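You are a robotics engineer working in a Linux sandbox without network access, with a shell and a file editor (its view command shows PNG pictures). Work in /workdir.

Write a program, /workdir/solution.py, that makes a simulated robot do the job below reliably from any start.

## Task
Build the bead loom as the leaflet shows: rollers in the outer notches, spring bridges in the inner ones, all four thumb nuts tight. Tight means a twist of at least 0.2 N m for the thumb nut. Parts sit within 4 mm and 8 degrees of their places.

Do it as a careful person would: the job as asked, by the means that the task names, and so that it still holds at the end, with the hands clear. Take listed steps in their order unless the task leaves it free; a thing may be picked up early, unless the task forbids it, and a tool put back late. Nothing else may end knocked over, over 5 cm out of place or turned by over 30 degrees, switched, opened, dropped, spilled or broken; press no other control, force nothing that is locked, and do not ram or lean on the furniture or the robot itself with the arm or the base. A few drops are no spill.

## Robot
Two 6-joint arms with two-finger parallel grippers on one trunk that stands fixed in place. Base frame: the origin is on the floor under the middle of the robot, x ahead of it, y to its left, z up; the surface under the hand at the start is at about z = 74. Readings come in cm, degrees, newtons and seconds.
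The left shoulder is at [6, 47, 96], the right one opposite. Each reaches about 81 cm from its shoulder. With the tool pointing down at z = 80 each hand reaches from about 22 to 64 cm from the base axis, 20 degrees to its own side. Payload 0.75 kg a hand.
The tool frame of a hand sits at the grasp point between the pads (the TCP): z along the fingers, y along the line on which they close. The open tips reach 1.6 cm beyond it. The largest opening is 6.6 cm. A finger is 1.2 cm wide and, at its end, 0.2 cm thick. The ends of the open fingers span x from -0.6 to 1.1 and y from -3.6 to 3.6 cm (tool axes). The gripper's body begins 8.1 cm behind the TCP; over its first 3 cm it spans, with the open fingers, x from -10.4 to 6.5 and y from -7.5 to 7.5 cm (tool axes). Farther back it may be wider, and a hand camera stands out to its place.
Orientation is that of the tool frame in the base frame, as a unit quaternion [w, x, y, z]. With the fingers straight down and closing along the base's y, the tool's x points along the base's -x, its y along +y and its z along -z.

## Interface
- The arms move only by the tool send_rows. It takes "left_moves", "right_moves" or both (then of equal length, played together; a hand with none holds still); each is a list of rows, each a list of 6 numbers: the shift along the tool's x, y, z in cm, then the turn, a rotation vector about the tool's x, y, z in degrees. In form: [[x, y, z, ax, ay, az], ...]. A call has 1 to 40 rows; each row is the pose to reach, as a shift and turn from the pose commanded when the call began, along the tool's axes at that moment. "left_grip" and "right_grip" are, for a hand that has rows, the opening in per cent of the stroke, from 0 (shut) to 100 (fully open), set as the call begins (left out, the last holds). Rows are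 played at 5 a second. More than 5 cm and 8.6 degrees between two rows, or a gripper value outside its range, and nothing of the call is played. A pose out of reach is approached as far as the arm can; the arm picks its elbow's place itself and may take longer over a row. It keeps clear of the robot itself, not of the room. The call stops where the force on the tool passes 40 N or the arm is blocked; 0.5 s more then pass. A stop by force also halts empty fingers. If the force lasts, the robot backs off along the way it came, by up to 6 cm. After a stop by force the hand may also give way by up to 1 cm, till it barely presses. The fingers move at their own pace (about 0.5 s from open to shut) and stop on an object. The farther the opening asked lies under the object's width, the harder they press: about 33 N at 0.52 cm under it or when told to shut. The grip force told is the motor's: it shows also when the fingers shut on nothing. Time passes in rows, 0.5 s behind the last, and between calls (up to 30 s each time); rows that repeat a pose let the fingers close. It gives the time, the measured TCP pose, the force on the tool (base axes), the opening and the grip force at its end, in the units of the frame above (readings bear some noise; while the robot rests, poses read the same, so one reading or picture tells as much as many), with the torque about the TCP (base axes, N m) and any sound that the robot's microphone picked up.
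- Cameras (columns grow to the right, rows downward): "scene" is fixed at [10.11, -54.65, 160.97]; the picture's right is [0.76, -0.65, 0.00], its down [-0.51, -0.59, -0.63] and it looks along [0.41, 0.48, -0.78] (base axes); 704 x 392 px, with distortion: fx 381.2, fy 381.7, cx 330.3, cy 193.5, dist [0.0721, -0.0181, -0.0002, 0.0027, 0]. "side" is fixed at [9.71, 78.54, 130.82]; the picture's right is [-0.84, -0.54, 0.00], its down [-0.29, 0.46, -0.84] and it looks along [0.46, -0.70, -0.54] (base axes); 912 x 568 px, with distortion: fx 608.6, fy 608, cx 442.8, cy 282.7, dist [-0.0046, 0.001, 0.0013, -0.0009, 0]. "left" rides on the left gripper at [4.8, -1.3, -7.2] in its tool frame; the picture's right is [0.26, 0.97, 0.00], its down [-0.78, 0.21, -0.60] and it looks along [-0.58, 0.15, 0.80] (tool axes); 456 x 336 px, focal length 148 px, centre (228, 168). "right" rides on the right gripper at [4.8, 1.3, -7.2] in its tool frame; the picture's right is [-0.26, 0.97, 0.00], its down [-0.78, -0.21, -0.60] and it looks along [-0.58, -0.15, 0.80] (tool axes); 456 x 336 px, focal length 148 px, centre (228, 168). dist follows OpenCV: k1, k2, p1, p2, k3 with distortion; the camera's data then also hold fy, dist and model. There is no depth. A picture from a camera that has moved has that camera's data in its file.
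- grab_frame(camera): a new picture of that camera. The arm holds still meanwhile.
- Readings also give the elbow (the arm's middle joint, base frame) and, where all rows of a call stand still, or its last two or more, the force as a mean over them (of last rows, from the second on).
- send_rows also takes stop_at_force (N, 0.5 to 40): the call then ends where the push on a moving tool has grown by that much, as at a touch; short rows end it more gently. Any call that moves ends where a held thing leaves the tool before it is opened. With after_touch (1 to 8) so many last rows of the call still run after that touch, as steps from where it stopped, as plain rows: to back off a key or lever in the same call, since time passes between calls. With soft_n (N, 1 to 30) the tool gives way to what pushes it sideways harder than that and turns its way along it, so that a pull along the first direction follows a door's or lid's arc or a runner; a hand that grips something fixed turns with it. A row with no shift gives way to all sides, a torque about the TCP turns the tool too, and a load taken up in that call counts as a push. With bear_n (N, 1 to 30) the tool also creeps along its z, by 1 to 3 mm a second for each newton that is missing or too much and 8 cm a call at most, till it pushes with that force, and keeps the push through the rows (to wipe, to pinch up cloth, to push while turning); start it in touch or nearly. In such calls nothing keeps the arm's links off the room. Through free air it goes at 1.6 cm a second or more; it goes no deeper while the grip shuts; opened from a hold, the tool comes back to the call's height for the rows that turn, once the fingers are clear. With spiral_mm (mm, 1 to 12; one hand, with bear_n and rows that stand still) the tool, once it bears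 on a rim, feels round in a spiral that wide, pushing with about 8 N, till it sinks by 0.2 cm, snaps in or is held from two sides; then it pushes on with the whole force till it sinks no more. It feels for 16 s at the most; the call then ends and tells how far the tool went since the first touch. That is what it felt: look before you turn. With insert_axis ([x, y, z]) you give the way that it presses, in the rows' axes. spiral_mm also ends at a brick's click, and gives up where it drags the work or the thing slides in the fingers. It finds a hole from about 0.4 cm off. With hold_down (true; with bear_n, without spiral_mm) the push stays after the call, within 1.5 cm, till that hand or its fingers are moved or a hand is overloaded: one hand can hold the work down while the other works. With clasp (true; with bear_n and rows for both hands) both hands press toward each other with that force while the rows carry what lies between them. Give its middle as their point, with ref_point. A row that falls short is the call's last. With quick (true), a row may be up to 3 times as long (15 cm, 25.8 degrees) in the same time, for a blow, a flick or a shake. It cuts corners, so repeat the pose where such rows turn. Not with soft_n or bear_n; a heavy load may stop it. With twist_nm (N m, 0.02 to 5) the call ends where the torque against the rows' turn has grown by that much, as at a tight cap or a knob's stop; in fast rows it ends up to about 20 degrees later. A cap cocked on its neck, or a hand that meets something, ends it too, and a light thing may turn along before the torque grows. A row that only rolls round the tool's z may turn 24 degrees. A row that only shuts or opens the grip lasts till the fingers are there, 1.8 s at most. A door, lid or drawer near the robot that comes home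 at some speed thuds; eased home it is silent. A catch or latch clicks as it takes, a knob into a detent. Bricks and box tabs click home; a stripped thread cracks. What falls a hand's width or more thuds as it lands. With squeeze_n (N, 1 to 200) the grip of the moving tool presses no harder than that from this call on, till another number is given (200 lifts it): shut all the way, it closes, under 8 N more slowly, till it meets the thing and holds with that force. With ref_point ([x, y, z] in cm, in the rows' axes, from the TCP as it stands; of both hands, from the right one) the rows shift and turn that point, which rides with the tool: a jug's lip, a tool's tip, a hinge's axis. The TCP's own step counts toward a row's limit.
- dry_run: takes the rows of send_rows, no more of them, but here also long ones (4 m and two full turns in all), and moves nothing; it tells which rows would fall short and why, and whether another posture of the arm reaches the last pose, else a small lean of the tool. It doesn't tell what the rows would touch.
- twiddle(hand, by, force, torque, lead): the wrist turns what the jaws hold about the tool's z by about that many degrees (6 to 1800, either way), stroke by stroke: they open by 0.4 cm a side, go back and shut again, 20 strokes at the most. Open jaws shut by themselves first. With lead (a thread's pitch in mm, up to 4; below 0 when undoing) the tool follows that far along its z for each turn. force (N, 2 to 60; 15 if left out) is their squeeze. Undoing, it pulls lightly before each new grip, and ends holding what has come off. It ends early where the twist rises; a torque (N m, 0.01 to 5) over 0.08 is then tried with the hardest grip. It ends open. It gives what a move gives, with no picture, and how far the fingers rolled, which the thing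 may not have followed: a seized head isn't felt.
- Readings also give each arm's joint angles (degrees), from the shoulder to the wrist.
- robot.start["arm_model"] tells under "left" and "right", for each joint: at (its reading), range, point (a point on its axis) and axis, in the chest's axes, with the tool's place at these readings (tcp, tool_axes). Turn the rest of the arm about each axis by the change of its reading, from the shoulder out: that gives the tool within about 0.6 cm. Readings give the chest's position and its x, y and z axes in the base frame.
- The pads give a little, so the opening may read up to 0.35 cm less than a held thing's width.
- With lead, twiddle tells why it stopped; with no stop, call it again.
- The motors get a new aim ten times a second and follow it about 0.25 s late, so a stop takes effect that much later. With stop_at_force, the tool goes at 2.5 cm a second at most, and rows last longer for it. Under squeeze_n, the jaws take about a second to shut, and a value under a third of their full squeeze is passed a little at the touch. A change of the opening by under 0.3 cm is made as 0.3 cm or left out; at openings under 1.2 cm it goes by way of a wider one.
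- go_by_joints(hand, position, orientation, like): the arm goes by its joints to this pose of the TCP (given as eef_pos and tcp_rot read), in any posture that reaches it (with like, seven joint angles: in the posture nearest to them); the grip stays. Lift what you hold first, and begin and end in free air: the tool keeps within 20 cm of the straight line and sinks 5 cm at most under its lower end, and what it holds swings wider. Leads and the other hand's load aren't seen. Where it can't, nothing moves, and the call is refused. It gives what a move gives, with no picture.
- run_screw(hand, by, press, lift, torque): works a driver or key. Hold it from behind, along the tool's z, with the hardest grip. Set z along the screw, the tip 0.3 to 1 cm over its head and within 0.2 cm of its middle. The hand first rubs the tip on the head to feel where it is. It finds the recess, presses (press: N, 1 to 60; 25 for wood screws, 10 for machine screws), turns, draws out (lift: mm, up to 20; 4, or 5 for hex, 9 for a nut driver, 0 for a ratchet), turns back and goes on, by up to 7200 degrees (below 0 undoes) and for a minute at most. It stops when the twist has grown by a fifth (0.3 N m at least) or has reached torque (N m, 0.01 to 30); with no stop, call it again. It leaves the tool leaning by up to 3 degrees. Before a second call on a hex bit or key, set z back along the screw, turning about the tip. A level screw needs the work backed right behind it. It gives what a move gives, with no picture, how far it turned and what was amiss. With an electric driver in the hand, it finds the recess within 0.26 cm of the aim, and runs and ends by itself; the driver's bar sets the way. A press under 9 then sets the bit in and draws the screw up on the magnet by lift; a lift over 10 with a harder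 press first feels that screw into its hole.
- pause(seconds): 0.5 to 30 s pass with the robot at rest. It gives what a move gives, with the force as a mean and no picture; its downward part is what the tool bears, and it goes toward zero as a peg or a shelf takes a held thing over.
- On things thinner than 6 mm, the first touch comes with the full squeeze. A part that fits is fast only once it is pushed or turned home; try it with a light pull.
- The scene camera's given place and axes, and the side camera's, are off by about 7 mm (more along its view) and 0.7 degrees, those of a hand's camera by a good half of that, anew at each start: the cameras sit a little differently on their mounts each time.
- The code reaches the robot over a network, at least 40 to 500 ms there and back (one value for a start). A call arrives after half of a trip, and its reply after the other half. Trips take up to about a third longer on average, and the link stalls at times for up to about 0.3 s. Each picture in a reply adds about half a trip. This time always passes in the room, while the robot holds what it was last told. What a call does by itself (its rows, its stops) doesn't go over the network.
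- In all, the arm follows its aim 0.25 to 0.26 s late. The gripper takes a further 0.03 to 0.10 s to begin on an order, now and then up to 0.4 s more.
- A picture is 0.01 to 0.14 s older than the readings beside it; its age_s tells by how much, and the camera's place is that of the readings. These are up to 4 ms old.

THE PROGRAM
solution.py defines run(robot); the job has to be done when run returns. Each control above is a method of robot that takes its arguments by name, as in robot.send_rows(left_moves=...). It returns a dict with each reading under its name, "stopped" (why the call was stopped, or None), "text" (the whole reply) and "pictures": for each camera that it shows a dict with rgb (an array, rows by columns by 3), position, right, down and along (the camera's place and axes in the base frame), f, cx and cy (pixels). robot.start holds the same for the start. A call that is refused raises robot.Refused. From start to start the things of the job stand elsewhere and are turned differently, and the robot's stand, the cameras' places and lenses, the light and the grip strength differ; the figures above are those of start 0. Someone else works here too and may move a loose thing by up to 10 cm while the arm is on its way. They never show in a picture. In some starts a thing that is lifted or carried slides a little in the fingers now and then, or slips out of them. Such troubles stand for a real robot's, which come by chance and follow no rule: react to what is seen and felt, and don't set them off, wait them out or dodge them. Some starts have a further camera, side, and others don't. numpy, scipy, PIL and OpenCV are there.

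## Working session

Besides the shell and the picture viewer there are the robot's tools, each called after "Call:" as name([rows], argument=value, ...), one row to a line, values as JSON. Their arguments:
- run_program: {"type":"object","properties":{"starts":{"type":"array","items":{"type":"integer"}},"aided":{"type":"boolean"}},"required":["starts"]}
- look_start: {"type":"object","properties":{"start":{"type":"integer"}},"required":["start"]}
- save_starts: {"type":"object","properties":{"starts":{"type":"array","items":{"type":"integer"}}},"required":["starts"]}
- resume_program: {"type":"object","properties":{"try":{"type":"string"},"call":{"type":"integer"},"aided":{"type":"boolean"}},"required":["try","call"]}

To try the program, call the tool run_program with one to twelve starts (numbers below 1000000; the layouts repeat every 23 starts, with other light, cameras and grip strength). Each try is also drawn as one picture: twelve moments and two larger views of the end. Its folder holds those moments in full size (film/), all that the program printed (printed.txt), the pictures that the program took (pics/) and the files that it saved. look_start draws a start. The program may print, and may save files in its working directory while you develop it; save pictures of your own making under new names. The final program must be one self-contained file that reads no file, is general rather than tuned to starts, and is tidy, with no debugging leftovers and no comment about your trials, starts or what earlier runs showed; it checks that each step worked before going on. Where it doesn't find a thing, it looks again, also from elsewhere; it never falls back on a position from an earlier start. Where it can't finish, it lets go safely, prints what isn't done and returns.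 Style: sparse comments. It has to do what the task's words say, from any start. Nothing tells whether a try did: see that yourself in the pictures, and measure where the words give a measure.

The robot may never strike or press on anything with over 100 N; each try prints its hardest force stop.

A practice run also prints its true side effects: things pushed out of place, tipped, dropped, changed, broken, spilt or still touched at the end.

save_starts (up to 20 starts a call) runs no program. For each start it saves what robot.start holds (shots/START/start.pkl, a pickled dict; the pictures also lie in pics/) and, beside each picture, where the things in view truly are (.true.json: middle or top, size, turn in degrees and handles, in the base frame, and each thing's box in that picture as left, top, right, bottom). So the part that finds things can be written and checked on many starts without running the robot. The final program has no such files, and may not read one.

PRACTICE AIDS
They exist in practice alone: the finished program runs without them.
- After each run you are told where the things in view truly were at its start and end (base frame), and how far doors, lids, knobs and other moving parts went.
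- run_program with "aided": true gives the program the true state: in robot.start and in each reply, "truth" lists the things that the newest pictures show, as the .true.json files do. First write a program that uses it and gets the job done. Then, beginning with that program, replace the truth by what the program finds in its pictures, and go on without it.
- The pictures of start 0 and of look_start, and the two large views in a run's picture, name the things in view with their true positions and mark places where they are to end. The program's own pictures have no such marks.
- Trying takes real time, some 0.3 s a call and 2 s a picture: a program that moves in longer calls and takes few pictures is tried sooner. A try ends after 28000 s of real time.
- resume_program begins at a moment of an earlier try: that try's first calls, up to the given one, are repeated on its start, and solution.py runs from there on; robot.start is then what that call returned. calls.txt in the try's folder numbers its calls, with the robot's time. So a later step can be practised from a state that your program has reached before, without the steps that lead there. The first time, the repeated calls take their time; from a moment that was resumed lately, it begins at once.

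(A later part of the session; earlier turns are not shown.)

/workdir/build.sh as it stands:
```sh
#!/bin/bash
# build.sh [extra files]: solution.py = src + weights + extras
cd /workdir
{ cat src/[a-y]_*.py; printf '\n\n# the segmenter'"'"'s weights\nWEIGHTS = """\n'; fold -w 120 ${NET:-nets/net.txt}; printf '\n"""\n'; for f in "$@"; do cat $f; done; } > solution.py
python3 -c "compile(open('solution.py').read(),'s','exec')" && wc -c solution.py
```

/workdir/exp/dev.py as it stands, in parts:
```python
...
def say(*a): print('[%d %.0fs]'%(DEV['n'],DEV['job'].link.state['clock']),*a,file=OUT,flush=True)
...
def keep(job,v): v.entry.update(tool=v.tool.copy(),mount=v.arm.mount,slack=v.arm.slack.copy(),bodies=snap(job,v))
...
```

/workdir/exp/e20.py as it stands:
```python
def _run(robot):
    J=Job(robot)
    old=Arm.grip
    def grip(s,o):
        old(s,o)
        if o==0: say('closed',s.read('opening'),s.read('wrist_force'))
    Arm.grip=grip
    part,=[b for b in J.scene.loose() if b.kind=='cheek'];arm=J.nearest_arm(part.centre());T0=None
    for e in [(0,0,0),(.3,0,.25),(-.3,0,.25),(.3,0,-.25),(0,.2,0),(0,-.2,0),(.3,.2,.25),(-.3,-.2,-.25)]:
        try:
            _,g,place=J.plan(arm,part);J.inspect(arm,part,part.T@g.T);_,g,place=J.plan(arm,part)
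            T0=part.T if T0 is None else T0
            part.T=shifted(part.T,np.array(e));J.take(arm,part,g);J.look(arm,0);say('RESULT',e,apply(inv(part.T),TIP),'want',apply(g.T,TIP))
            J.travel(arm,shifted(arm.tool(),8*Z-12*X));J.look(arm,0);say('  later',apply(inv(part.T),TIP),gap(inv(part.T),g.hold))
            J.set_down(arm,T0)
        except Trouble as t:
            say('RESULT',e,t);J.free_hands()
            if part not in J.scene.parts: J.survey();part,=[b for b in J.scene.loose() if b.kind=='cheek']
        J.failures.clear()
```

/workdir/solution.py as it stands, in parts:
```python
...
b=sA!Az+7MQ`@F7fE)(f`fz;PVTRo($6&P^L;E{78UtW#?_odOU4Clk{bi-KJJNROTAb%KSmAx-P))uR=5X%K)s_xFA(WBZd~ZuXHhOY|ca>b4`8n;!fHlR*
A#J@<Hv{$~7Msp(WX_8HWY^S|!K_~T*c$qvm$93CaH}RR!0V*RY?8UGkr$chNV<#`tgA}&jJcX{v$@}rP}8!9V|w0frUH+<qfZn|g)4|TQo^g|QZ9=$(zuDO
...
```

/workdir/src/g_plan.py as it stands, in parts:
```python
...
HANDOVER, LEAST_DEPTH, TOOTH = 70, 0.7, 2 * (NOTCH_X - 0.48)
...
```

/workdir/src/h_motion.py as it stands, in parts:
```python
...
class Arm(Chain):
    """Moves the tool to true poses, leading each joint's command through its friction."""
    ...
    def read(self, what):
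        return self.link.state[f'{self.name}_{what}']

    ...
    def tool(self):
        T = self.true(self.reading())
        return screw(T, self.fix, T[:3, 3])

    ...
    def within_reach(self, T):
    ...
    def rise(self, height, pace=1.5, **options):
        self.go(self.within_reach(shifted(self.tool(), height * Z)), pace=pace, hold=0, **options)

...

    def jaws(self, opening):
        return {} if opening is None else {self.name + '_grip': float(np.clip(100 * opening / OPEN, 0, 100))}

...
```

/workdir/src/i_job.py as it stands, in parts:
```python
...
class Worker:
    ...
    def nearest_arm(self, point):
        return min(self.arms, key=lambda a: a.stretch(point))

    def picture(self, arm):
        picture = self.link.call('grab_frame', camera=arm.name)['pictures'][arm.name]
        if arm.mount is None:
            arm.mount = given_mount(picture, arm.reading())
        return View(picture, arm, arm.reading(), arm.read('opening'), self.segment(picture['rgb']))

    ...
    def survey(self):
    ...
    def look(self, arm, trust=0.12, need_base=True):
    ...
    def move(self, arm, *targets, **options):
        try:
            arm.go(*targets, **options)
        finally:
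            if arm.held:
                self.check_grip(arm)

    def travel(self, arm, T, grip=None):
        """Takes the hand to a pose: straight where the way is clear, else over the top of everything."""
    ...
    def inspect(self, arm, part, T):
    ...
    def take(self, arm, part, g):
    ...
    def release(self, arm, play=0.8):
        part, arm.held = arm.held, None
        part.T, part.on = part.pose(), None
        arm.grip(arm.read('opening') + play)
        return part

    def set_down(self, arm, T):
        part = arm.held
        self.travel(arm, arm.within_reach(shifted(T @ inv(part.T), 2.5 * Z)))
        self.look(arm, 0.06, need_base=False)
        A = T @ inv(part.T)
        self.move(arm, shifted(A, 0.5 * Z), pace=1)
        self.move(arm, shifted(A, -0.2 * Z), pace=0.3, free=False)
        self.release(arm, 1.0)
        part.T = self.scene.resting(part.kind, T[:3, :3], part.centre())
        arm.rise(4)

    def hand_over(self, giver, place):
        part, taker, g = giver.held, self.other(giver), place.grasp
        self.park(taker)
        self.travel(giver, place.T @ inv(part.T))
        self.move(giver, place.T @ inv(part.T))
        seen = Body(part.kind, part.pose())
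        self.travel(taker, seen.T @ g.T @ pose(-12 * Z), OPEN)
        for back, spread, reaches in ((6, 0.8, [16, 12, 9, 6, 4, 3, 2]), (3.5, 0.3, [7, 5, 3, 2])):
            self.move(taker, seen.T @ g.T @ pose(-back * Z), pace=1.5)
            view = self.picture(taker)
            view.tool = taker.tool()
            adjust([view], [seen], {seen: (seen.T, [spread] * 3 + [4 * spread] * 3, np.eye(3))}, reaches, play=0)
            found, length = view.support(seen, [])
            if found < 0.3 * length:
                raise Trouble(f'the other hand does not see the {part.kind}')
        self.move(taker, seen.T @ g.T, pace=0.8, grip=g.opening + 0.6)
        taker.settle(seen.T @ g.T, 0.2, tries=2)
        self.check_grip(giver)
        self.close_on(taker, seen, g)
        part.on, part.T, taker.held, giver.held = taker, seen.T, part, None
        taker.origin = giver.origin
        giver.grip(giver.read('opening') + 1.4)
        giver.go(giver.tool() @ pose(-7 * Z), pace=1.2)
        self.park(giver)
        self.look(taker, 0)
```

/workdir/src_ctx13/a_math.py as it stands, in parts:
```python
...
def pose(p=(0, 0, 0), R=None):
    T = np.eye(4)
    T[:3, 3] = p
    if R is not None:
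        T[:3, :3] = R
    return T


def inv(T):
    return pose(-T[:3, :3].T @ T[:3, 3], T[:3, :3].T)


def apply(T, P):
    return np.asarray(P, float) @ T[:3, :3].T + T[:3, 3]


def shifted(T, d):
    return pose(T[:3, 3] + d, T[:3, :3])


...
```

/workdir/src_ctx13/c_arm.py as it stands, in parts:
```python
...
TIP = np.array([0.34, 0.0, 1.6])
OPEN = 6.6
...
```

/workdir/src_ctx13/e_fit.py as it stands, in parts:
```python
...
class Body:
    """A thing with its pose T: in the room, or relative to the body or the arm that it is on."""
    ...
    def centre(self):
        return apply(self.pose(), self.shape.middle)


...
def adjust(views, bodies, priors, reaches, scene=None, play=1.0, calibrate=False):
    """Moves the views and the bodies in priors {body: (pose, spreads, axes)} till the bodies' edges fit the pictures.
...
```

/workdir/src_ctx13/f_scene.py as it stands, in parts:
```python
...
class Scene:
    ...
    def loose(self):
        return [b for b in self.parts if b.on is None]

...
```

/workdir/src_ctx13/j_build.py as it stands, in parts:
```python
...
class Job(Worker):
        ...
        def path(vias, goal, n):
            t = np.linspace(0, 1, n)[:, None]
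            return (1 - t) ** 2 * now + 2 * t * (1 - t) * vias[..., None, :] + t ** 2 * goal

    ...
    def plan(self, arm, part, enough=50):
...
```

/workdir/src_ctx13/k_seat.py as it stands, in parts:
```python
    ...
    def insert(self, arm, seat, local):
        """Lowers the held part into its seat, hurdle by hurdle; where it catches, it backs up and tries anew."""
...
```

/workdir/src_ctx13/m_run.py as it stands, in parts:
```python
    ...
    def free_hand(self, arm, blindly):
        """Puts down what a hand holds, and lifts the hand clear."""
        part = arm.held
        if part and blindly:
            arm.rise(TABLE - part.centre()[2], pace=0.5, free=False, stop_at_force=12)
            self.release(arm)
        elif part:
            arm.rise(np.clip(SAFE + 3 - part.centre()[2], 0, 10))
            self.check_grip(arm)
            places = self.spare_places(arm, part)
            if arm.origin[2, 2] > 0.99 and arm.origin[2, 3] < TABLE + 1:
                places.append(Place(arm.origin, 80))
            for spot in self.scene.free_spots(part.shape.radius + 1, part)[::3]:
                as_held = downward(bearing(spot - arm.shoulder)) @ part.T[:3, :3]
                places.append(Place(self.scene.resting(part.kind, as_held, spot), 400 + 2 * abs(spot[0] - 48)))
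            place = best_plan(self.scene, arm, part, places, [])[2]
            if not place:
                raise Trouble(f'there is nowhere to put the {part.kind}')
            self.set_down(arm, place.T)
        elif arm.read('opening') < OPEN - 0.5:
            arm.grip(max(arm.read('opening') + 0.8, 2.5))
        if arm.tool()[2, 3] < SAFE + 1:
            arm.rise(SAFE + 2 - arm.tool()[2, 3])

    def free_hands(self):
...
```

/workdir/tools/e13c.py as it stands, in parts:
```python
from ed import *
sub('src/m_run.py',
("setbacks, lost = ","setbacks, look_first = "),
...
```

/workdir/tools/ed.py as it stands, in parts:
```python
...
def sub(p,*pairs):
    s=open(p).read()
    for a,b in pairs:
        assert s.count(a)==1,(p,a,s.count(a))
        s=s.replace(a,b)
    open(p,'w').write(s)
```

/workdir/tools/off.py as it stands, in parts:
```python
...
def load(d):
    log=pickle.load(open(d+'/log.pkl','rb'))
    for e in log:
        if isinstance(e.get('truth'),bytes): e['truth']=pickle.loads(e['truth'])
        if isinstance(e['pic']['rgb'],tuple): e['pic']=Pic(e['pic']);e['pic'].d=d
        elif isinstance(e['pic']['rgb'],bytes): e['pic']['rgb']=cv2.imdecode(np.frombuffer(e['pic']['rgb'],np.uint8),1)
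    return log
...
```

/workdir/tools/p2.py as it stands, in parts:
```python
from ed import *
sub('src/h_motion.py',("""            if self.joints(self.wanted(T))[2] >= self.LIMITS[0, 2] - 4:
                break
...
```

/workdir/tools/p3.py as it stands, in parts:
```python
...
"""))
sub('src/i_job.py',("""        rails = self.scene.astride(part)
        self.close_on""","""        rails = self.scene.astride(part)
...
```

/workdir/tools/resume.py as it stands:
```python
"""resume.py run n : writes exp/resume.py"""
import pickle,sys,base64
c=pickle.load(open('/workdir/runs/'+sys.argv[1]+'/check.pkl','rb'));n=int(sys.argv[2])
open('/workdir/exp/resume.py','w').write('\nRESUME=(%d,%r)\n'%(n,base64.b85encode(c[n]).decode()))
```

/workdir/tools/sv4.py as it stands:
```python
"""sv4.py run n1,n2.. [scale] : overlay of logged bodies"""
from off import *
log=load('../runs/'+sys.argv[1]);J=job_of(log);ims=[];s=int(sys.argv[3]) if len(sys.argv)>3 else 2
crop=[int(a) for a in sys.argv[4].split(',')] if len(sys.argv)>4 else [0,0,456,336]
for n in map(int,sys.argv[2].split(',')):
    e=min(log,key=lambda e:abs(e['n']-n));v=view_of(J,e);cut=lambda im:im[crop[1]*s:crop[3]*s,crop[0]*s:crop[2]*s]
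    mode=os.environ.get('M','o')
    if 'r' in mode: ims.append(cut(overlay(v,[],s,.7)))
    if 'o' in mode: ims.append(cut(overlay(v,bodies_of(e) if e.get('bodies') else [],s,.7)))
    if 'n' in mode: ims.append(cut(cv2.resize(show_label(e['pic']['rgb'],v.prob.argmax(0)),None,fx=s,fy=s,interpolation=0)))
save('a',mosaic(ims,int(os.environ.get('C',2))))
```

Call:
resume_program(try="036_start192", call=202, aided=true)

```text
start 192: the program ran to its end; ended at 542 s after 73 calls; force stops 0; side effects: loom cheek3 is still touched; picture: runs/038_start192/film.png
truly, at the start (base frame, cm): loom base middle [47.9, 7.5, 78.4], turned 8.0 degrees; warp roller middle [44.5, 41.0, 75.9], turned -83.0 degrees; spring bridge middle [45.1, 36.1, 76.3], turned -83.0 degrees; loom cheek middle [65.7, 39.8, 76.7], turned -90.0 degrees; clamp bar middle [55.1, 37.0, 75.3], turned -42.0 degrees; loom cheek middle [71.8, 39.0, 76.7], turned -111.0 degrees; clamp bar middle [47.4, 28.6, 75.3], turned -83.0 degrees; warp roller middle [50.4, -32.5, 75.9], turned -94.0 degrees; spring bridge middle [50.8, -27.5, 76.3], turned -94.0 degrees; loom cheek middle [63.7, -20.6, 77.5], turned -94.0 degrees; clamp bar middle [58.0, -20.2, 75.3], turned -94.0 degrees; loom cheek middle [70.4, -33.1, 74.9], turned -105.0 degrees; clamp bar middle [52.6, -19.9, 75.3], turned -94.0 degrees; thumb nut middle [45.8, 19.6, 74.7], turned 93.0 degrees; thumb nut middle [40.8, 29.8, 75.5], turned -101.0 degrees; thumb nut middle [48.6, -16.3, 75.5], turned 26.0 degrees
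truly, at the end (base frame, cm): loom base middle [37.6, 1.3, 78.4], turned 82.0 degrees; warp roller middle [44.5, 41.0, 75.9], turned -83.0 degrees; spring bridge middle [45.1, 36.1, 76.3], turned -83.0 degrees; loom cheek middle [34.2, 11.9, 78.2], turned -98.0 degrees; clamp bar middle [55.1, 37.0, 75.3], turned -42.0 degrees; loom cheek middle [43.7, 10.6, 78.2], turned 82.0 degrees; clamp bar middle [47.4, 28.6, 75.3], turned -83.0 degrees; warp roller middle [50.3, -32.5, 75.9], turned -94.0 degrees; spring bridge middle [50.6, -27.5, 76.3], turned -94.0 degrees; loom cheek middle [31.4, -8.0, 78.2], turned 83.0 degrees; clamp bar middle [57.9, -20.3, 75.3], turned -94.0 degrees; loom cheek middle [27.3, -40.1, 97.3], turned -92.0 degrees; clamp bar middle [52.5, -19.9, 75.3], turned -94.0 degrees; thumb nut middle [45.8, 19.6, 74.7], turned 93.0 degrees; thumb nut middle [40.8, 29.8, 75.5], turned -101.0 degrees; thumb nut middle [48.5, -16.3, 75.5], turned 25.0 degrees
in run
    try: _run(robot)
         ~~~~^^^^^^^
  File "solution.py", line 3999, in _run
    if part not in J.scene.parts: J.survey();part,=[b for b in J.scene.loose() if b.kind=='cheek']
                                             ^^^^^
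ValueError: not enough values to unpack (expected 1, got 0)

seated -ccc------------ cpu 19 ['227000']
```

```bash
cd /workdir && grep -v LAG runs/038_start192/dev.txt | cut -c1-170
```

```text
[207 402s] inspect cheek [ 71.4  -31.45  74.73] up [-0.02  1.   -0.04] moved [0.16 2.96] fix [-0.08 -0.05  0.2   0.   -0.14  0.08]
[207 402s] take right cheek tilt 38 cost 20.472963553332065 w 2.84 q [ 18. -11.  30. -30.  42.  50.]
[214 421s] closed 2.7 [4.4, 0.7, -0.3]
[216 422s]   held [ 0.08 -0.01  0.04 -0.8  -1.72  0.46] support [ 89. 144.] fill 0.77 open 2.7
[216 422s] RESULT (0, 0, 0) [0.01 0.51 5.4 ] want [0.   0.36 5.28]
[218 426s]   held [ 0.01  0.    0.   -0.24 -0.06 -0.02] support [ 86. 125.] fill 0.74 open 2.7
[218 426s]   later [0.01 0.51 5.41] (np.float64(0.24292048695768645), np.float64(2.1114203835936345))
[218 426s] set_down [ 68.74 -30.77  74.84] [-0.02  1.   -0.04] tilt 36
[228 447s] inspect cheek [ 71.4  -31.31  75.07] up [-0.05  1.   -0.06] moved [0.1  2.74] fix [-0.    0.01 -0.02 -0.01  0.    0.06]
[228 447s] RESULT (0.3, 0, 0.25) the cheek does not look as it should
[228 447s] TROUBLE the cheek does not look as it should
[275 542s] survey 15 base [38.02  1.85 83.28] stretch 53.3 front 29.0 [[37.6, 1.3, 82.0]] [-0.4  0.4 -0.2  3.9  1.1 -1.2] [ 2.1  0.5 -0.3 -2.8 -4.5  1.8]
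Traceback (most recent call last):
  File "solution.py", line 3992, in _run
    _,g,place=J.plan(arm,part);J.inspect(arm,part,part.T@g.T);_,g,place=J.plan(arm,part)
                               ~~~~~~~~~^^^^^^^^^^^^^^^^^^^^^
  File "solution.py", line 3851, in <lambda>
    old=getattr(cls,name);setattr(cls,name,lambda s,*a,**k:f(old,s,*a,**k))
                                                           ~^^^^^^^^^^^^^^
  File "solution.py", line 3887, in _
    try: return old(s,arm,part,*a)
                ~~~^^^^^^^^^^^^^^^
  File "solution.py", line 1543, in inspect
    raise Trouble(f'the {part.kind} does not look as it should')
<run_path>.Trouble: the cheek does not look as it should

During handling of the above exception, another exception occurred:

Traceback (most recent call last):
  File "solution.py", line 3978, in run
    try: _run(robot)
         ~~~~^^^^^^^
  File "solution.py", line 3999, in _run
    if part not in J.scene.parts: J.survey();part,=[b for b in J.scene.loose() if b.kind=='cheek']
                                             ^^^^^
ValueError: not enough values to unpack (expected 1, got 0)
```

```bash
cd /workdir && cat > tools/p4.py <<'EOF'
from ed import *
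sub('src/i_job.py',("        arm.grip(arm.read('opening') + play)\n","        arm.loosen(play)\n"),
("giver.grip(giver.read('opening') + 1.4)","giver.loosen(1.4)"))
sub('src/h_motion.py',("    def jaws(self, opening):",'''    def loosen(self, play):
        """Opens a grasp; in a cheek's notches only a little, lest the fingers' backs hold it."""
        self.grip(self.read('opening') + (0.45 if self.grasp.width == TOOTH else play))

    def jaws(self, opening):'''))
sub('src/m_run.py',("elif arm.read('opening') < OPEN - 0.5:","elif arm.read('gripper_force') > 2:"))
EOF
cd tools; python3 p4.py; python3 - <<'EOF'
import sys; sys.path.insert(0,'.')
from off import *
print([(e['n'],e['state']['right_opening'],e['state']['right_gripper_force']) for e in load('../runs/038_start192')][:9])
EOF
cd ..; ./build.sh exp/resume.py exp/dev.py exp/e20.py
```

```text
[(205, 6.55, 0.0), (207, 6.55, 0.1), (216, 2.7, 21.4), (218, 2.7, 21.0), (220, 2.7, 21.3), (226, 3.38, 0.0), (228, 3.42, 0.0), (235, 3.46, 0.0), (237, 3.46, 0.0)]
350058 solution.py
```

Call:
resume_program(try="036_start192", call=202, aided=true)

```text
start 192: the program ran to its end; ended at 948 s after 235 calls; force stops 1, the hardest at 40 N; side effects: none; picture: runs/039_start192/film.png
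truly, at the start (base frame, cm): loom base middle [47.9, 7.5, 78.4], turned 8.0 degrees; warp roller middle [44.5, 41.0, 75.9], turned -83.0 degrees; spring bridge middle [45.1, 36.1, 76.3], turned -83.0 degrees; loom cheek middle [65.7, 39.8, 76.7], turned -90.0 degrees; clamp bar middle [55.1, 37.0, 75.3], turned -42.0 degrees; loom cheek middle [71.8, 39.0, 76.7], turned -111.0 degrees; clamp bar middle [47.4, 28.6, 75.3], turned -83.0 degrees; warp roller middle [50.4, -32.5, 75.9], turned -94.0 degrees; spring bridge middle [50.8, -27.5, 76.3], turned -94.0 degrees; loom cheek middle [63.7, -20.6, 77.5], turned -94.0 degrees; clamp bar middle [58.0, -20.2, 75.3], turned -94.0 degrees; loom cheek middle [70.4, -33.1, 74.9], turned -105.0 degrees; clamp bar middle [52.6, -19.9, 75.3], turned -94.0 degrees; thumb nut middle [45.8, 19.6, 74.7], turned 93.0 degrees; thumb nut middle [40.8, 29.8, 75.5], turned -101.0 degrees; thumb nut middle [48.6, -16.3, 75.5], turned 26.0 degrees
truly, at the end (base frame, cm): loom base middle [37.6, 1.3, 78.4], turned 82.0 degrees; warp roller middle [44.5, 41.0, 75.9], turned -83.0 degrees; spring bridge middle [45.1, 36.1, 76.3], turned -83.0 degrees; loom cheek middle [34.2, 11.9, 78.2], turned -98.0 degrees; clamp bar middle [55.1, 37.0, 75.3], turned -42.0 degrees; loom cheek middle [43.7, 10.6, 78.2], turned 82.0 degrees; clamp bar middle [47.4, 28.6, 75.3], turned -83.0 degrees; warp roller middle [50.3, -32.4, 75.9], turned -94.0 degrees; spring bridge middle [51.2, -27.2, 76.3], turned -93.0 degrees; loom cheek middle [31.4, -8.0, 78.2], turned 83.0 degrees; clamp bar middle [58.0, -20.2, 75.3], turned -94.0 degrees; loom cheek middle [43.4, -41.1, 77.5], turned -121.0 degrees; clamp bar middle [52.5, -19.8, 75.3],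 turned -94.0 degrees; thumb nut middle [45.8, 19.6, 74.7], turned 93.0 degrees; thumb nut middle [40.8, 29.8, 75.5], turned -101.0 degrees; thumb nut middle [48.5, -16.2, 75.5], turned 25.0 degrees
Again: the cheek has slipped out
Again: the hand did not get there: stopped in row 10 (right hand): the force on the tool passed its limit at 40 N (the readings are from after the stop); the commanded pose is now the measured one
seated -ccc------------ cpu 74 ['223404']
```

```bash
cd /workdir && grep -v -e LAG -e held -e set_down runs/039_start192/dev.txt | cut -c1-130 | head -60
```

```text
[207 402s] inspect cheek [ 71.4  -31.48  74.73] up [ 0.03  1.   -0.06] moved [0.12 4.42] fix [-0.08 -0.08  0.24  0.01 -0.08  0.12]
[207 402s] take right cheek tilt 37 cost 20.472963553332065 w 2.84 q [ 17. -12.  31. -26.  41.  47.]
[213 420s] closed 2.7 [9.9, 1.3, 2.2]
[215 421s] RESULT (0, 0, 0) [-0.02  0.91  5.32] want [0.   0.36 5.28]
[217 425s]   later [0.04 0.72 5.18] (np.float64(0.3977601752484515), np.float64(4.070775591315802))
[227 445s] inspect cheek [ 71.86 -32.01  74.54] up [0.   1.   0.01] moved [1.05 4.52] fix [-0.03  0.13 -0.05  0.12  0.07  0.17]
[227 445s] take right cheek tilt 41 cost 20.472963553332065 w 2.84 q [  18.  -13.   35.  -36.   37. -124.]
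[232 461s] closed 2.7 [7.1, 0.4, 0.0]
[234 462s] RESULT (0.3, 0, 0.25) [ 0.03 -0.15  5.98] want [0.   0.36 5.28]
[236 466s]   later [ 0.03 -0.13  5.96] (np.float64(1.0209912085266855), np.float64(16.044273631852228))
[239 473s]   > send_rows {} | right hand out of reach, approached as far as the arm can: row 2 (row 2: joint 2 at its end (1 is at
[239 473s] RESULT (0.3, 0, 0.25) the hand did not get there: it fell short
[239 473s] TROUBLE the hand did not get there: it fell short
[291 576s] survey 16 base [38.02  1.99 83.43] stretch 53.4 front 30.0 [[37.6, 1.3, 82.0]] [-0.2  0.5  0.2  4.   0.8 -1.1] [ 2.1  0
[295 597s] inspect cheek [ 46.74 -41.22  74.86] up [-0.    1.   -0.01] moved [0.05 0.35] fix [-0.03 -0.04  0.22 -0.08  0.12  0.19]
[295 597s] take right cheek tilt 20 cost 5.614933365138153 w 4.97 q [ 16. -39.  81. -16.  63. -36.]
[299 608s] closed 4.93 [0.8, -1.1, 3.6]
[301 609s] RESULT (-0.3, 0, 0.25) [-0.3   0.53  2.49] want [-0.58  0.24  2.48]
[303 614s]   later [-0.3   0.57  2.51] (np.float64(0.44387029832008595), np.float64(0.4725476823649597))
[306 623s]   > send_rows {} | right hand out of reach, approached as far as the arm can: row 2 (row 2: joint 2 at its end (1 is at
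[306 623s] RESULT (-0.3, 0, 0.25) the hand did not get there: it fell short
[306 623s] TROUBLE the hand did not get there: it fell short
[311 640s]   > send_rows {} | stops so far: 1, the hardest at 40 N / stopped in row 10 (right hand): the force on the tool passed 
[326 678s] inspect cheek [ 45.   -39.89  77.53] up [-1. -0. -0.] moved [0.05 1.08] fix [-0.1   0.02  0.18  0.06  0.12 -0.06]
[326 678s] take right cheek tilt 0 cost 0 w 1.8 q [ 10. -51.  96.  -0.  46.  39.]
[330 688s] closed 1.76 [0.8, -0.5, 11.0]
[332 689s] RESULT (0.3, 0, -0.25) [0.31 0.01 3.3 ] want [0. 0. 3.]
[334 693s]   later [0.28 0.02 3.3 ] (np.float64(0.40089370000507424), np.float64(0.5616896356442942))
[335 699s]   > send_rows {} | right hand out of reach, approached as far as the arm can: row 23 (row 23: joint 2 at its end (1 is 
[335 699s] RESULT (0.3, 0, -0.25) the hand did not get there: it fell short
[335 699s] TROUBLE the hand did not get there: it fell short
[349 733s] inspect cheek [ 45.05 -40.21  77.51] up [-1.    0.01 -0.02] moved [0.17 1.19] fix [-0.03  0.02  0.09 -0.08  0.19  0.08]
[349 733s] take right cheek tilt 1 cost 0 w 1.8 q [ 11. -52.  96.  -0.  47. -48.]
[354 744s] closed 1.73 [-0.3, 0.4, 1.5]
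[356 745s] RESULT (0, 0.2, 0) [-0.16  0.05  3.02] want [0. 0. 3.]
[358 750s]   later [-0.15  0.04  3.03] (np.float64(0.15714361046573067), np.float64(2.0420165830953763))
[359 757s]   > send_rows {} | right hand out of reach, approached as far as the arm can: row 30 (row 30: joint 2 at its end (1 is 
[359 757s] RESULT (0, 0.2, 0) the hand did not get there: it fell short
[359 757s] TROUBLE the hand did not get there: it fell short
[373 790s] inspect cheek [ 44.79 -40.07  77.51] up [-1.    0.01 -0.  ] moved [0.12 0.48] fix [-0.01  0.01  0.13 -0.11  0.21  0.06]
[373 790s] take right cheek tilt 0 cost 0 w 1.8 q [ 10. -52.  97.   0.  46. -50.]
[377 800s] closed 1.73 [1.2, 0.1, 3.9]
[379 802s] RESULT (0, -0.2, 0) [-0.03  0.02  2.91] want [0. 0. 3.]
[381 806s]   later [-0.03  0.01  2.92] (np.float64(0.09037088803048422), np.float64(0.5000203372794748))
[382 814s]   > send_rows {} | right hand out of reach, approached as far as the arm can: row 30 (row 30: joint 2 at its end (1 is 
[382 814s] RESULT (0, -0.2, 0) the hand did not get there: it fell short
[382 814s] TROUBLE the hand did not get there: it fell short
[396 846s] inspect cheek [ 44.9  -40.18  77.51] up [-1.    0.01 -0.  ] moved [0.14 0.7 ] fix [-0.01  0.01  0.11 -0.13  0.28  0.1 ]
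[396 846s] take right cheek tilt 1 cost 0 w 1.8 q [ 11. -52.  96.   0.  47. -49.]
[400 856s] closed 1.76 [-0.8, 0.5, 3.9]
[402 857s] RESULT (0.3, 0.2, 0.25) [-0.41  0.02  3.13] want [0. 0. 3.]
[404 861s]   later [-0.41  0.01  3.17] (np.float64(0.4471189105576585), np.float64(1.4998507549390845))
[405 869s]   > send_rows {} | right hand out of reach, approached as far as the arm can: row 31 (row 31: joint 2 at its end (1 is 
[405 869s] RESULT (0.3, 0.2, 0.25) the hand did not get there: it fell short
[405 869s] TROUBLE the hand did not get there: it fell short
[419 903s] inspect cheek [ 45.   -40.12  77.5 ] up [-1.    0.01 -0.  ] moved [0.1  0.73] fix [ 0.01  0.04  0.1  -0.13  0.11  0.2 ]
[419 903s] take right cheek tilt 1 cost 0 w 1.8 q [ 10. -52.  98.   0.  45. -49.]
[423 913s] closed 1.73 [-1.3, 0.7, 3.6]
[425 914s] RESULT (-0.3, -0.2, -0.25) [-0.04  0.04  2.38] want [0. 0. 3.]
[427 918s]   later [0.14 0.02 2.63] (np.float64(0.3909794382231016), np.float64(0.5947040604602949))
```

```bash
cd /workdir && sed -n '/^\[232 /,/^\[326 /p' runs/039_start192/dev.txt | cut -c1-230; sed -n '/^ *3[01][0-9]\b/p;/^ *10[3-9]\b/p' runs/039_start192/calls.txt | cut -c1-200 | head -14
```

```text
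[232 461s] closed 2.7 [7.1, 0.4, 0.0]
[234 462s]   held [-0.76 -0.   -0.01 -0.53 16.    0.21] support [16. 27.] fill 0.78 open 2.7
[234 462s] RESULT (0.3, 0, 0.25) [ 0.03 -0.15  5.98] want [0.   0.36 5.28]
[236 466s]   held [ 0.01  0.    0.03  0.04  0.03 -0.01] support [5. 7.] fill 0.11 open 2.7
[236 466s]   later [ 0.03 -0.13  5.96] (np.float64(1.0209912085266855), np.float64(16.044273631852228))
[236 466s] set_down [ 68.74 -30.83  74.9 ] [ 0.03  1.   -0.06] tilt 21
[238 471s]   held [ 0.05 -0.    0.36  0.05 -0.2  -0.04] support [ 6. 45.] fill 0.10 open 2.56
[239 473s]   > send_rows {} | right hand out of reach, approached as far as the arm can: row 2 (row 2: joint 2 at its end (1 is at the shoulder); short by 0.6 cm and 1.0 degrees)
[239 473s] RESULT (0.3, 0, 0.25) the hand did not get there: it fell short
[239 473s] TROUBLE the hand did not get there: it fell short
[242 480s] set_down [ 48.25 -40.    74.9 ] [0. 1. 0.] tilt 24
[244 488s]   held [-0.01 -0.    0.29  0.37  0.62 -0.06] support [21. 54.] fill 0.82 open 2.56
[246 493s]   > send_rows {} | stopped in row 6 (right hand): the held thing left the tool; the commanded pose is now the measured one
[291 576s] survey 16 base [38.02  1.99 83.43] stretch 53.4 front 30.0 [[37.6, 1.3, 82.0]] [-0.2  0.5  0.2  4.   0.8 -1.1] [ 2.1  0.8 -0.8 -2.9 -4.2  1.7]
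[295 597s] inspect cheek [ 46.74 -41.22  74.86] up [-0.    1.   -0.01] moved [0.05 0.35] fix [-0.03 -0.04  0.22 -0.08  0.12  0.19]
[295 597s] take right cheek tilt 20 cost 5.614933365138153 w 4.97 q [ 16. -39.  81. -16.  63. -36.]
[299 608s] closed 4.93 [0.8, -1.1, 3.6]
[301 609s]   held [-0.27 -0.01  0.17  0.23  0.4  -0.17] support [123. 155.] fill 0.96 open 4.93
[301 609s] RESULT (-0.3, 0, 0.25) [-0.3   0.53  2.49] want [-0.58  0.24  2.48]
[303 614s]   held [-0.01 -0.01  0.04 -0.19  0.03 -0.01] support [116. 145.] fill 0.79 open 4.93
[303 614s]   later [-0.3   0.57  2.51] (np.float64(0.44387029832008595), np.float64(0.4725476823649597))
[303 614s] set_down [ 68.74 -30.83  74.9 ] [ 0.03  1.   -0.06] tilt 21
[305 622s]   held [ -0.62   0.06   0.5    0.67 -10.24  -1.  ] support [ 89. 152.] fill 0.92 open 4.93
[306 623s]   > send_rows {} | right hand out of reach, approached as far as the arm can: row 2 (row 2: joint 2 at its end (1 is at the shoulder); short by 0.5 cm and 2.0 degrees)
[306 623s] RESULT (-0.3, 0, 0.25) the hand did not get there: it fell short
[306 623s] TROUBLE the hand did not get there: it fell short
[307 626s] set_down [ 47.38 -41.38  74.9 ] [0. 1. 0.] tilt 30
[309 634s]   held [  0.35  -0.04  -0.59  -0.31 -15.13   0.65] support [144. 177.] fill 0.99 open 4.93
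[311 640s]   > send_rows {} | stops so far: 1, the hardest at 40 N / stopped in row 10 (right hand): the force on the tool passed its limit at 40 N (the readings are from after the stop); the commanded pose is now the measured one
[312 642s] set_down [ 42.62 -38.62  77.5 ] [-1.  0.  0.] tilt 45
[326 678s] inspect cheek [ 45.   -39.89  77.53] up [-1. -0. -0.] moved [0.05 1.08] fix [-0.1   0.02  0.18  0.06  0.12 -0.06]
103 204.2 s send_rows
104 204.4 s grab_frame
105 207.1 s send_rows
106 222.7 s send_rows
107 222.9 s grab_frame
108 226.9 s send_rows
109 227.2 s grab_frame
300 609.4 s send_rows
301 609.7 s grab_frame
302 613.7 s send_rows
303 614.0 s grab_frame
304 621.8 s send_rows
305 622.0 s grab_frame
306 623.4 s send_rows
```

```bash
cd /workdir && cat > tools/p5.py <<'EOF'
from ed import *
sub('src/i_job.py',("self.move(arm, shifted(A, -0.2 * Z), pace=0.3, free=False)","self.move(arm, shifted(A, -0.2 * Z), pace=0.3, free=False, stop_at_force=22)"))
sub('exp/e20.py',("            T0=part.T if T0 is None else T0\n","            T0=part.T@g.T\n"),("J.set_down(arm,T0)","J.travel(arm,arm.within_reach(shifted(T0,2.5*Z)));J.move(arm,shifted(T0,.3*Z),pace=.4,free=False);J.release(arm);arm.rise(4)"))
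EOF
cd tools; python3 p5.py; cd ..; ./build.sh exp/resume.py exp/dev.py exp/e20.py;  grep -B1 -m1 "inspect cheek \[6[89]" runs/036_start167/dev.txt
```

```text
350164 solution.py
[199 363s] checkpoint
[204 375s] inspect cheek [68.47 29.56 74.82] up [-0.01  1.   -0.01] moved [0.13 0.78] fix [-0.12 -0.08  0.01 -0.12  0.12  0.02]
```

Call:
resume_program(try="036_start192", call=202, aided=true)

```text
start 192: the program ran to its end; ended at 746 s after 164 calls; force stops 0; side effects: none; picture: runs/040_start192/film.png
truly, at the start (base frame, cm): loom base middle [47.9, 7.5, 78.4], turned 8.0 degrees; warp roller middle [44.5, 41.0, 75.9], turned -83.0 degrees; spring bridge middle [45.1, 36.1, 76.3], turned -83.0 degrees; loom cheek middle [65.7, 39.8, 76.7], turned -90.0 degrees; clamp bar middle [55.1, 37.0, 75.3], turned -42.0 degrees; loom cheek middle [71.8, 39.0, 76.7], turned -111.0 degrees; clamp bar middle [47.4, 28.6, 75.3], turned -83.0 degrees; warp roller middle [50.4, -32.5, 75.9], turned -94.0 degrees; spring bridge middle [50.8, -27.5, 76.3], turned -94.0 degrees; loom cheek middle [63.7, -20.6, 77.5], turned -94.0 degrees; clamp bar middle [58.0, -20.2, 75.3], turned -94.0 degrees; loom cheek middle [70.4, -33.1, 74.9], turned -105.0 degrees; clamp bar middle [52.6, -19.9, 75.3], turned -94.0 degrees; thumb nut middle [45.8, 19.6, 74.7], turned 93.0 degrees; thumb nut middle [40.8, 29.8, 75.5], turned -101.0 degrees; thumb nut middle [48.6, -16.3, 75.5], turned 26.0 degrees
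truly, at the end (base frame, cm): loom base middle [37.6, 1.3, 78.4], turned 82.0 degrees; warp roller middle [44.5, 41.0, 75.9], turned -83.0 degrees; spring bridge middle [45.1, 36.1, 76.3], turned -83.0 degrees; loom cheek middle [34.2, 11.9, 78.2], turned -98.0 degrees; clamp bar middle [55.1, 37.0, 75.3], turned -42.0 degrees; loom cheek middle [43.7, 10.6, 78.2], turned 82.0 degrees; clamp bar middle [47.4, 28.6, 75.3], turned -83.0 degrees; warp roller middle [48.2, -32.1, 75.9], turned -99.0 degrees; spring bridge middle [48.9, -27.1, 76.3], turned -99.0 degrees; loom cheek middle [31.4, -8.0, 78.2], turned 83.0 degrees; clamp bar middle [56.8, -20.6, 75.3], turned -99.0 degrees; loom cheek middle [67.0, -33.8, 74.9], turned -99.0 degrees; clamp bar middle [51.3, -19.8, 75.3], turned -99.0 degrees; thumb nut middle [45.8, 19.6, 74.7], turned 93.0 degrees; thumb nut middle [40.8, 29.8, 75.5], turned -101.0 degrees; thumb nut middle [47.7, -15.8, 75.5], turned 20.0 degrees
seated -ccc------------ cpu 42 ['227464']
```

```bash
cd /workdir && grep -v -e LAG -e held -e set_down -e inspect runs/040_start192/dev.txt | sed 's/np.float64//g' | cut -c1-110 | head -50
```

```text
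[207 402s] take right cheek tilt 37 cost 20.472963553332065 w 2.84 q [ 18. -12.  31. -27.  41.  47.]
[215 422s] closed 2.7 [6.3, 0.5, 0.6]
[217 423s] RESULT (0, 0, 0) [0.05 0.46 5.39] want [0.   0.36 5.28]
[219 427s]   later [0.04 0.44 5.4 ] ((0.25592530461124263), (4.003785541081257))
[227 448s] take right cheek tilt 39 cost 20.472963553332065 w 2.84 q [ 19. -10.  27. -32.  44.  50.]
[233 465s] closed 2.7 [8.9, 2.3, 0.2]
[235 466s] RESULT (0.3, 0, 0.25) [0.05 0.6  5.57] want [0.   0.36 5.28]
[237 470s]   later [0.02 0.41 5.63] ((0.3841322917886637), (2.6491410392343084))
[245 489s] take right cheek tilt 40 cost 20.472963553332065 w 2.84 q [ 18. -15.  38. -33.  35.  51.]
[251 501s] closed 2.7 [8.9, 2.4, 0.2]
[253 502s] RESULT (-0.3, 0, 0.25) [0.02 0.76 5.11] want [0.   0.36 5.28]
[255 506s]   later [0.01 0.79 5.11] ((0.46049623507084547), (0.9547249364487179))
[263 526s] take right cheek tilt 40 cost 20.472963553332065 w 2.84 q [ 18. -11.  31. -31.  38.  48.]
[270 538s] closed 0.0 [2.1, 0.4, 1.1]
[271 539s]   closed at 3.38 for 2.84
[271 539s] RESULT (0.3, 0, -0.25) the fingers did not close on the cheek
[271 539s] TROUBLE the fingers did not close on the cheek
[280 561s] take right cheek tilt 27 cost 20 w 2.84 q [ 16.  -8.  19. -12.  54.  31.]
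[288 576s] closed 0.0 [6.7, 0.2, 0.1]
[289 577s]   closed at 3.35 for 2.84
[289 577s] RESULT (0, 0.2, 0) the fingers did not close on the cheek
[289 577s] TROUBLE the fingers did not close on the cheek
[295 593s] RESULT (0, -0.2, 0) the cheek does not look as it should
[295 593s] TROUBLE the cheek does not look as it should
[339 678s] survey 16 base [38.    1.95 83.43] stretch 53.4 front 29.0 [[37.6, 1.3, 82.0]] [-0.3  0.3  0.   3.9
[344 698s] take right cheek tilt 22 cost 20.082844478899656 w 2.84 q [ 16.  -7.  16. -11.  62.  26.]
[350 710s] closed 0.0 [2.5, 0.2, -1.1]
[351 711s]   closed at 3.38 for 2.84
[351 711s] RESULT (0.3, 0.2, 0.25) the fingers did not close on the cheek
[351 711s] TROUBLE the fingers did not close on the cheek
[357 728s] take right cheek tilt 26 cost 20.082844478899656 w 2.84 q [ 17. -18.  40. -17.  46.  35.]
[363 738s] RESULT (-0.3, -0.2, -0.25) the fingers do not get down
[363 738s] TROUBLE the fingers do not get down
```

```bash
cd /workdir && cat > exp/e20.py <<'EOF'
def _run(robot):
    J=Job(robot)
    part,=[b for b in J.scene.loose() if b.kind=='cheek'];arm=J.nearest_arm(part.centre())
    def shot(w):
        v=J.picture(arm);v.tool=arm.tool();b=Body('cheek',part.pose());adjust([v],[b],{b:(b.T,[.5,.5,.3,1,1,5],np.eye(3))},[9,7,5,3,2],play=0)
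        keep(J,v);v.entry['bodies']=[('cheek',b.T,'')]
        say('   ',w,'seen',apply(inv(b.T)@v.tool,TIP),'believed',apply(inv(part.pose())@v.tool,TIP),arm.read('opening'),arm.read('wrist_force'),[t['centre'] for t in DEV['truth'] if 'cheek' in t['name'] and t['centre'][0]>60])
    old=Arm.grip
    def grip(s,o):
        if o==0: shot('tucked')
        old(s,o)
        if o==0: shot('closed')
    Arm.grip=grip
    d=J.descend
    def de(*a): d(*a);shot('down')
    J.descend=de
    for e in [(0,0,0),(.2,0,-.2),(0,.15,0),(0,-.15,0),(.2,.15,.2),(0,0,0)]:
        try:
            _,g,place=J.plan(arm,part);J.inspect(arm,part,part.T@g.T);_,g,place=J.plan(arm,part)
            T0=part.T@g.T;say('want',apply(g.T,TIP))
            part.T=shifted(part.T,np.array(e));J.take(arm,part,g);J.look(arm,0);say('RESULT',e,apply(inv(part.T),TIP))
            J.travel(arm,arm.within_reach(shifted(T0,2.5*Z)));J.move(arm,shifted(T0,.3*Z),pace=.4,free=False);J.release(arm);arm.rise(4)
        except Trouble as t:
            say('RESULT',e,t);J.free_hands()
            if part not in J.scene.parts: J.survey();part,=[b for b in J.scene.loose() if b.kind=='cheek']
        J.failures.clear()
EOF
./build.sh exp/resume.py exp/dev.py exp/e20.py
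```

```text
350504 solution.py
```

Call:
resume_program(try="036_start192", call=202, aided=true)

```text
start 192: the program ran to its end; ended at 621 s after 106 calls; force stops 0; side effects: none; picture: runs/041_start192/film.png
truly, at the start (base frame, cm): loom base middle [47.9, 7.5, 78.4], turned 8.0 degrees; warp roller middle [44.5, 41.0, 75.9], turned -83.0 degrees; spring bridge middle [45.1, 36.1, 76.3], turned -83.0 degrees; loom cheek middle [65.7, 39.8, 76.7], turned -90.0 degrees; clamp bar middle [55.1, 37.0, 75.3], turned -42.0 degrees; loom cheek middle [71.8, 39.0, 76.7], turned -111.0 degrees; clamp bar middle [47.4, 28.6, 75.3], turned -83.0 degrees; warp roller middle [50.4, -32.5, 75.9], turned -94.0 degrees; spring bridge middle [50.8, -27.5, 76.3], turned -94.0 degrees; loom cheek middle [63.7, -20.6, 77.5], turned -94.0 degrees; clamp bar middle [58.0, -20.2, 75.3], turned -94.0 degrees; loom cheek middle [70.4, -33.1, 74.9], turned -105.0 degrees; clamp bar middle [52.6, -19.9, 75.3], turned -94.0 degrees; thumb nut middle [45.8, 19.6, 74.7], turned 93.0 degrees; thumb nut middle [40.8, 29.8, 75.5], turned -101.0 degrees; thumb nut middle [48.6, -16.3, 75.5], turned 26.0 degrees
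truly, at the end (base frame, cm): loom base middle [37.6, 1.3, 78.4], turned 82.0 degrees; warp roller middle [44.5, 41.0, 75.9], turned -83.0 degrees; spring bridge middle [45.1, 36.1, 76.3], turned -83.0 degrees; loom cheek middle [34.2, 11.9, 78.2], turned -98.0 degrees; clamp bar middle [55.1, 37.0, 75.3], turned -42.0 degrees; loom cheek middle [43.7, 10.6, 78.2], turned 82.0 degrees; clamp bar middle [47.4, 28.6, 75.3], turned -83.0 degrees; warp roller middle [49.0, -32.2, 75.9], turned -97.0 degrees; spring bridge middle [49.6, -27.2, 76.3], turned -97.0 degrees; loom cheek middle [31.4, -8.0, 78.2], turned 83.0 degrees; clamp bar middle [57.2, -20.4, 75.3], turned -97.0 degrees; loom cheek middle [67.9, -32.9, 74.9], turned -101.0 degrees; clamp bar middle [51.8, -19.7, 75.3], turned -97.0 degrees; thumb nut middle [45.8, 19.6, 74.7], turned 93.0 degrees; thumb nut middle [40.8, 29.8, 75.5], turned -101.0 degrees; thumb nut middle [48.0, -15.9, 75.5], turned 22.0 degrees
seated -ccc------------ cpu 24 ['136296']
```

```bash
cd /workdir && grep -v -e LAG -e held -e set_down -e TROUBLE -e "closed at" runs/041_start192/dev.txt | sed 's/np.float64//g' | cut -c1-130 | head -60
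```

```text
[207 402s] inspect cheek [ 71.4  -31.43  74.73] up [-0.02  1.   -0.05] moved [0.18 3.63] fix [-0.08 -0.06  0.19 -0.03 -0.11  0.18]
[207 402s] want [0.   0.36 5.28]
[207 402s] take right cheek tilt 37 cost 20.472963553332065 w 2.84 q [ 18. -11.  29. -29.  44.  49.]
[214 418s]     down seen [0.07 0.57 5.49] believed [0.16 0.67 5.42] 3.38 [10.0, 3.7, 0.8] [[70.6, -33.1, 74.9]]
[216 421s]     tucked seen [-0.04  0.49  5.41] believed [-0.35  0.49  5.39] 3.2 [12.0, 3.4, 1.3] [[69.8, -33.1, 74.9]]
[218 422s]     closed seen [-0.02  0.53  5.39] believed [-0.27  0.51  5.36] 2.7 [5.6, 1.1, -0.6] [[69.8, -33.1, 74.9]]
[220 424s] RESULT (0, 0, 0) [-0.01  0.47  5.39]
[228 441s] inspect cheek [ 71.48 -31.67  74.68] up [0.01 1.   0.  ] moved [0.3  1.61] fix [-0.06  0.24  0.04  0.27  0.04  0.1 ]
[228 441s] want [0.   0.25 5.15]
[228 441s] take right cheek tilt 30 cost 20 w 2.84 q [  17.   -7.   19.  -18.   53. -141.]
[234 457s]   > send_rows {} | right hand out of reach, approached as far as the arm can: row 1 (row 1: joint 2 at its end (1 is at
[234 457s] RESULT (0.2, 0, -0.2) the fingers do not get down
[243 481s] inspect cheek [ 71.53 -31.79  74.68] up [0.01 1.   0.01] moved [0.26 0.41] fix [-0.04  0.17  0.08  0.16 -0.02  0.09]
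[243 481s] want [0.   0.25 5.15]
[243 481s] take right cheek tilt 31 cost 20 w 2.84 q [  17.   -8.   21.  -19.   51. -140.]
[248 496s]     down seen [0.24 0.4  5.03] believed [0.08 0.36 5.12] 3.38 [-1.6, 0.1, 1.7] [[70.1, -33.3, 74.9]]
[250 498s]     tucked seen [-0.29  0.36  5.96] believed [-0.28  0.3   5.36] 3.1 [10.1, 1.5, 0.6] [[69.6, -33.2, 74.9]]
[252 500s]     closed seen [-0.1   0.32  4.9 ] believed [0.08 0.31 5.2 ] 0.0 [6.2, 1.3, -2.1] [[69.5, -33.1, 74.9]]
[253 501s] RESULT (0, 0.15, 0) the fingers did not close on the cheek
[260 522s] inspect cheek [ 70.7  -31.67  74.8 ] up [-0.05  1.   -0.  ] moved [0.47 3.77] fix [ 0.12  0.08  0.21  0.2  -0.18  0.55]
[260 522s] want [0.   0.36 5.28]
[260 522s] take right cheek tilt 40 cost 20.472963553332065 w 2.84 q [ 19. -14.  36. -37.  41.  56.]
[265 537s]     down seen [0.08 0.72 5.41] believed [0.07 0.76 5.53] 3.38 [3.2, 1.4, 5.3] [[69.5, -33.3, 74.9]]
[267 540s]     tucked seen [-0.05  0.84  5.02] believed [-0.06  0.72  5.47] 3.06 [10.2, 2.0, 0.5] [[69.1, -33.3, 74.9]]
[269 541s]     closed seen [-0.02  0.83  5.03] believed [-0.06  0.7   5.44] 2.74 [10.2, 2.1, 0.6] [[69.0, -33.3, 74.9]]
[271 543s] RESULT (0, -0.15, 0) [-0.1   0.82  4.98]
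[279 560s] inspect cheek [ 71.2  -31.8   74.84] up [-0.01  1.    0.  ] moved [0.59 7.19] fix [ 0.16  0.18  0.42  0.14 -0.38  0.11]
[279 560s] want [0.   0.25 5.15]
[279 560s] take right cheek tilt 30 cost 20 w 2.84 q [  17.   -9.   22.  -19.   51. -143.]
[284 575s]     down seen [0.19 0.38 5.21] believed [0.07 0.37 5.3 ] 3.38 [-2.8, -0.7, 1.4] [[69.6, -33.3, 74.9]]
[286 578s]     tucked seen [-0.2   0.07  4.95] believed [-0.19  0.21  5.22] 3.1 [11.7, 2.8, -0.3] [[68.9, -33.0, 74.9]]
[288 579s]     closed seen [-0.06  0.17  4.95] believed [0.01 0.24 5.06] 0.0 [2.6, -0.2, 1.2] [[68.9, -32.7, 74.9]]
[289 581s] RESULT (0.2, 0.15, 0.2) the fingers did not close on the cheek
[295 600s] inspect cheek [ 70.47 -31.41  74.72] up [-0.    1.    0.02] moved [0.67 2.07] fix [ 0.16  0.13  0.14  0.11 -0.24  0.13]
[295 600s] want [0.   0.29 5.31]
[295 600s] take right cheek tilt 31 cost 21.226497308097983 w 2.84 q [ 17. -10.  25. -20.  50.  41.]
[301 609s]     down seen [-0.53  0.24  5.52] believed [-0.13  0.16  5.39] 3.38 [10.1, 2.9, -1.4] [[68.8, -33.0, 74.9]]
[303 611s]     tucked seen [-0.61  0.28  5.59] believed [-0.37  0.13  5.39] 3.1 [12.2, 2.4, -1.8] [[68.0, -32.9, 74.9]]
[305 613s]     closed seen [-0.83  0.16  5.55] believed [-0.12  0.03  5.23] 0.0 [12.2, 3.3, -2.2] [[67.8, -32.6, 74.9]]
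[306 615s] RESULT (0, 0, 0) the fingers did not close on the cheek
```

```bash
cd /workdir/tools && C=3 M=o python3 sv4.py 041_start192 248,250,252,284,286,288,301,303,305 2 120,90,340,230
```

```text
(no output)
```

View /workdir/view/a.png

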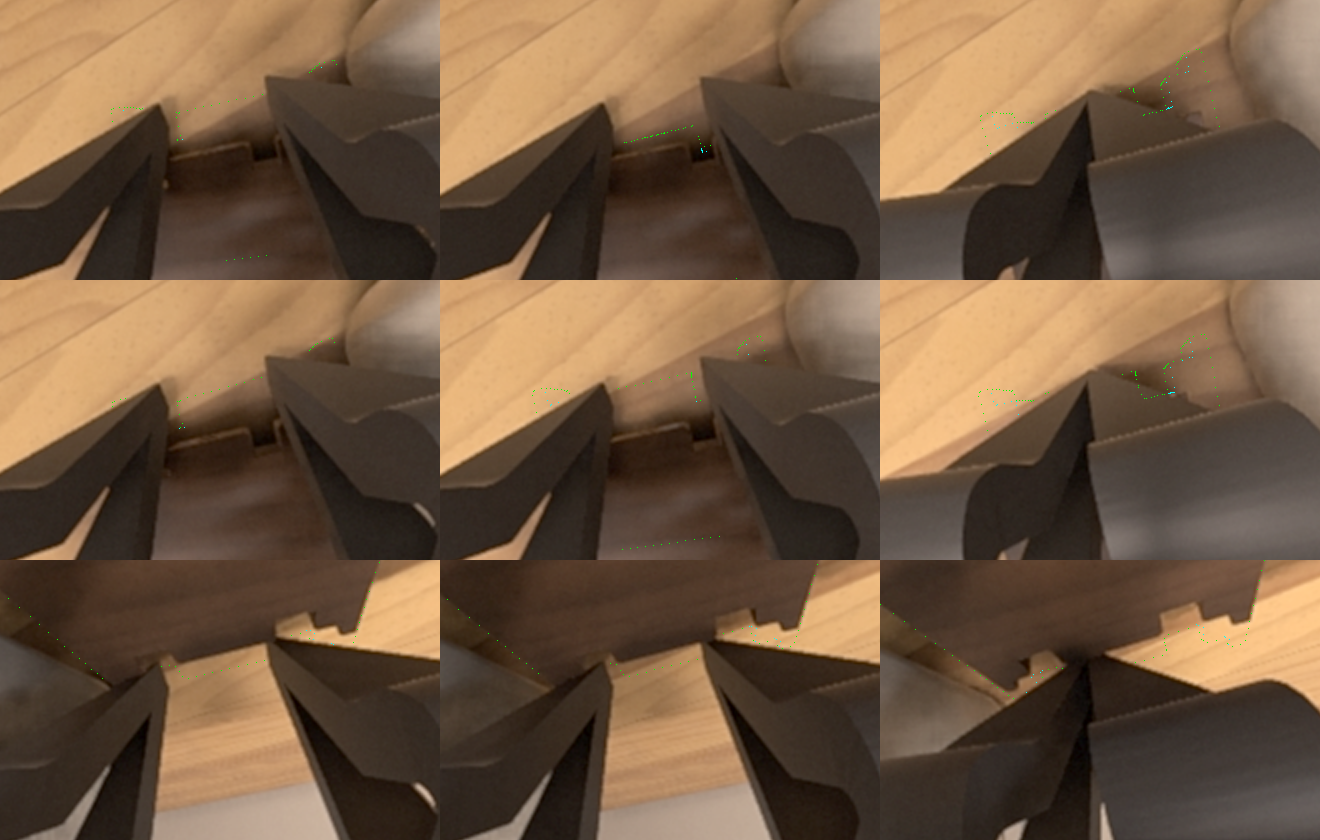

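```bash
cd /workdir/tools && C=3 M=o python3 sv4.py 041_start192 241,243,279,293,295,260 3 150,90,310,200
```

```text
(no output)
```

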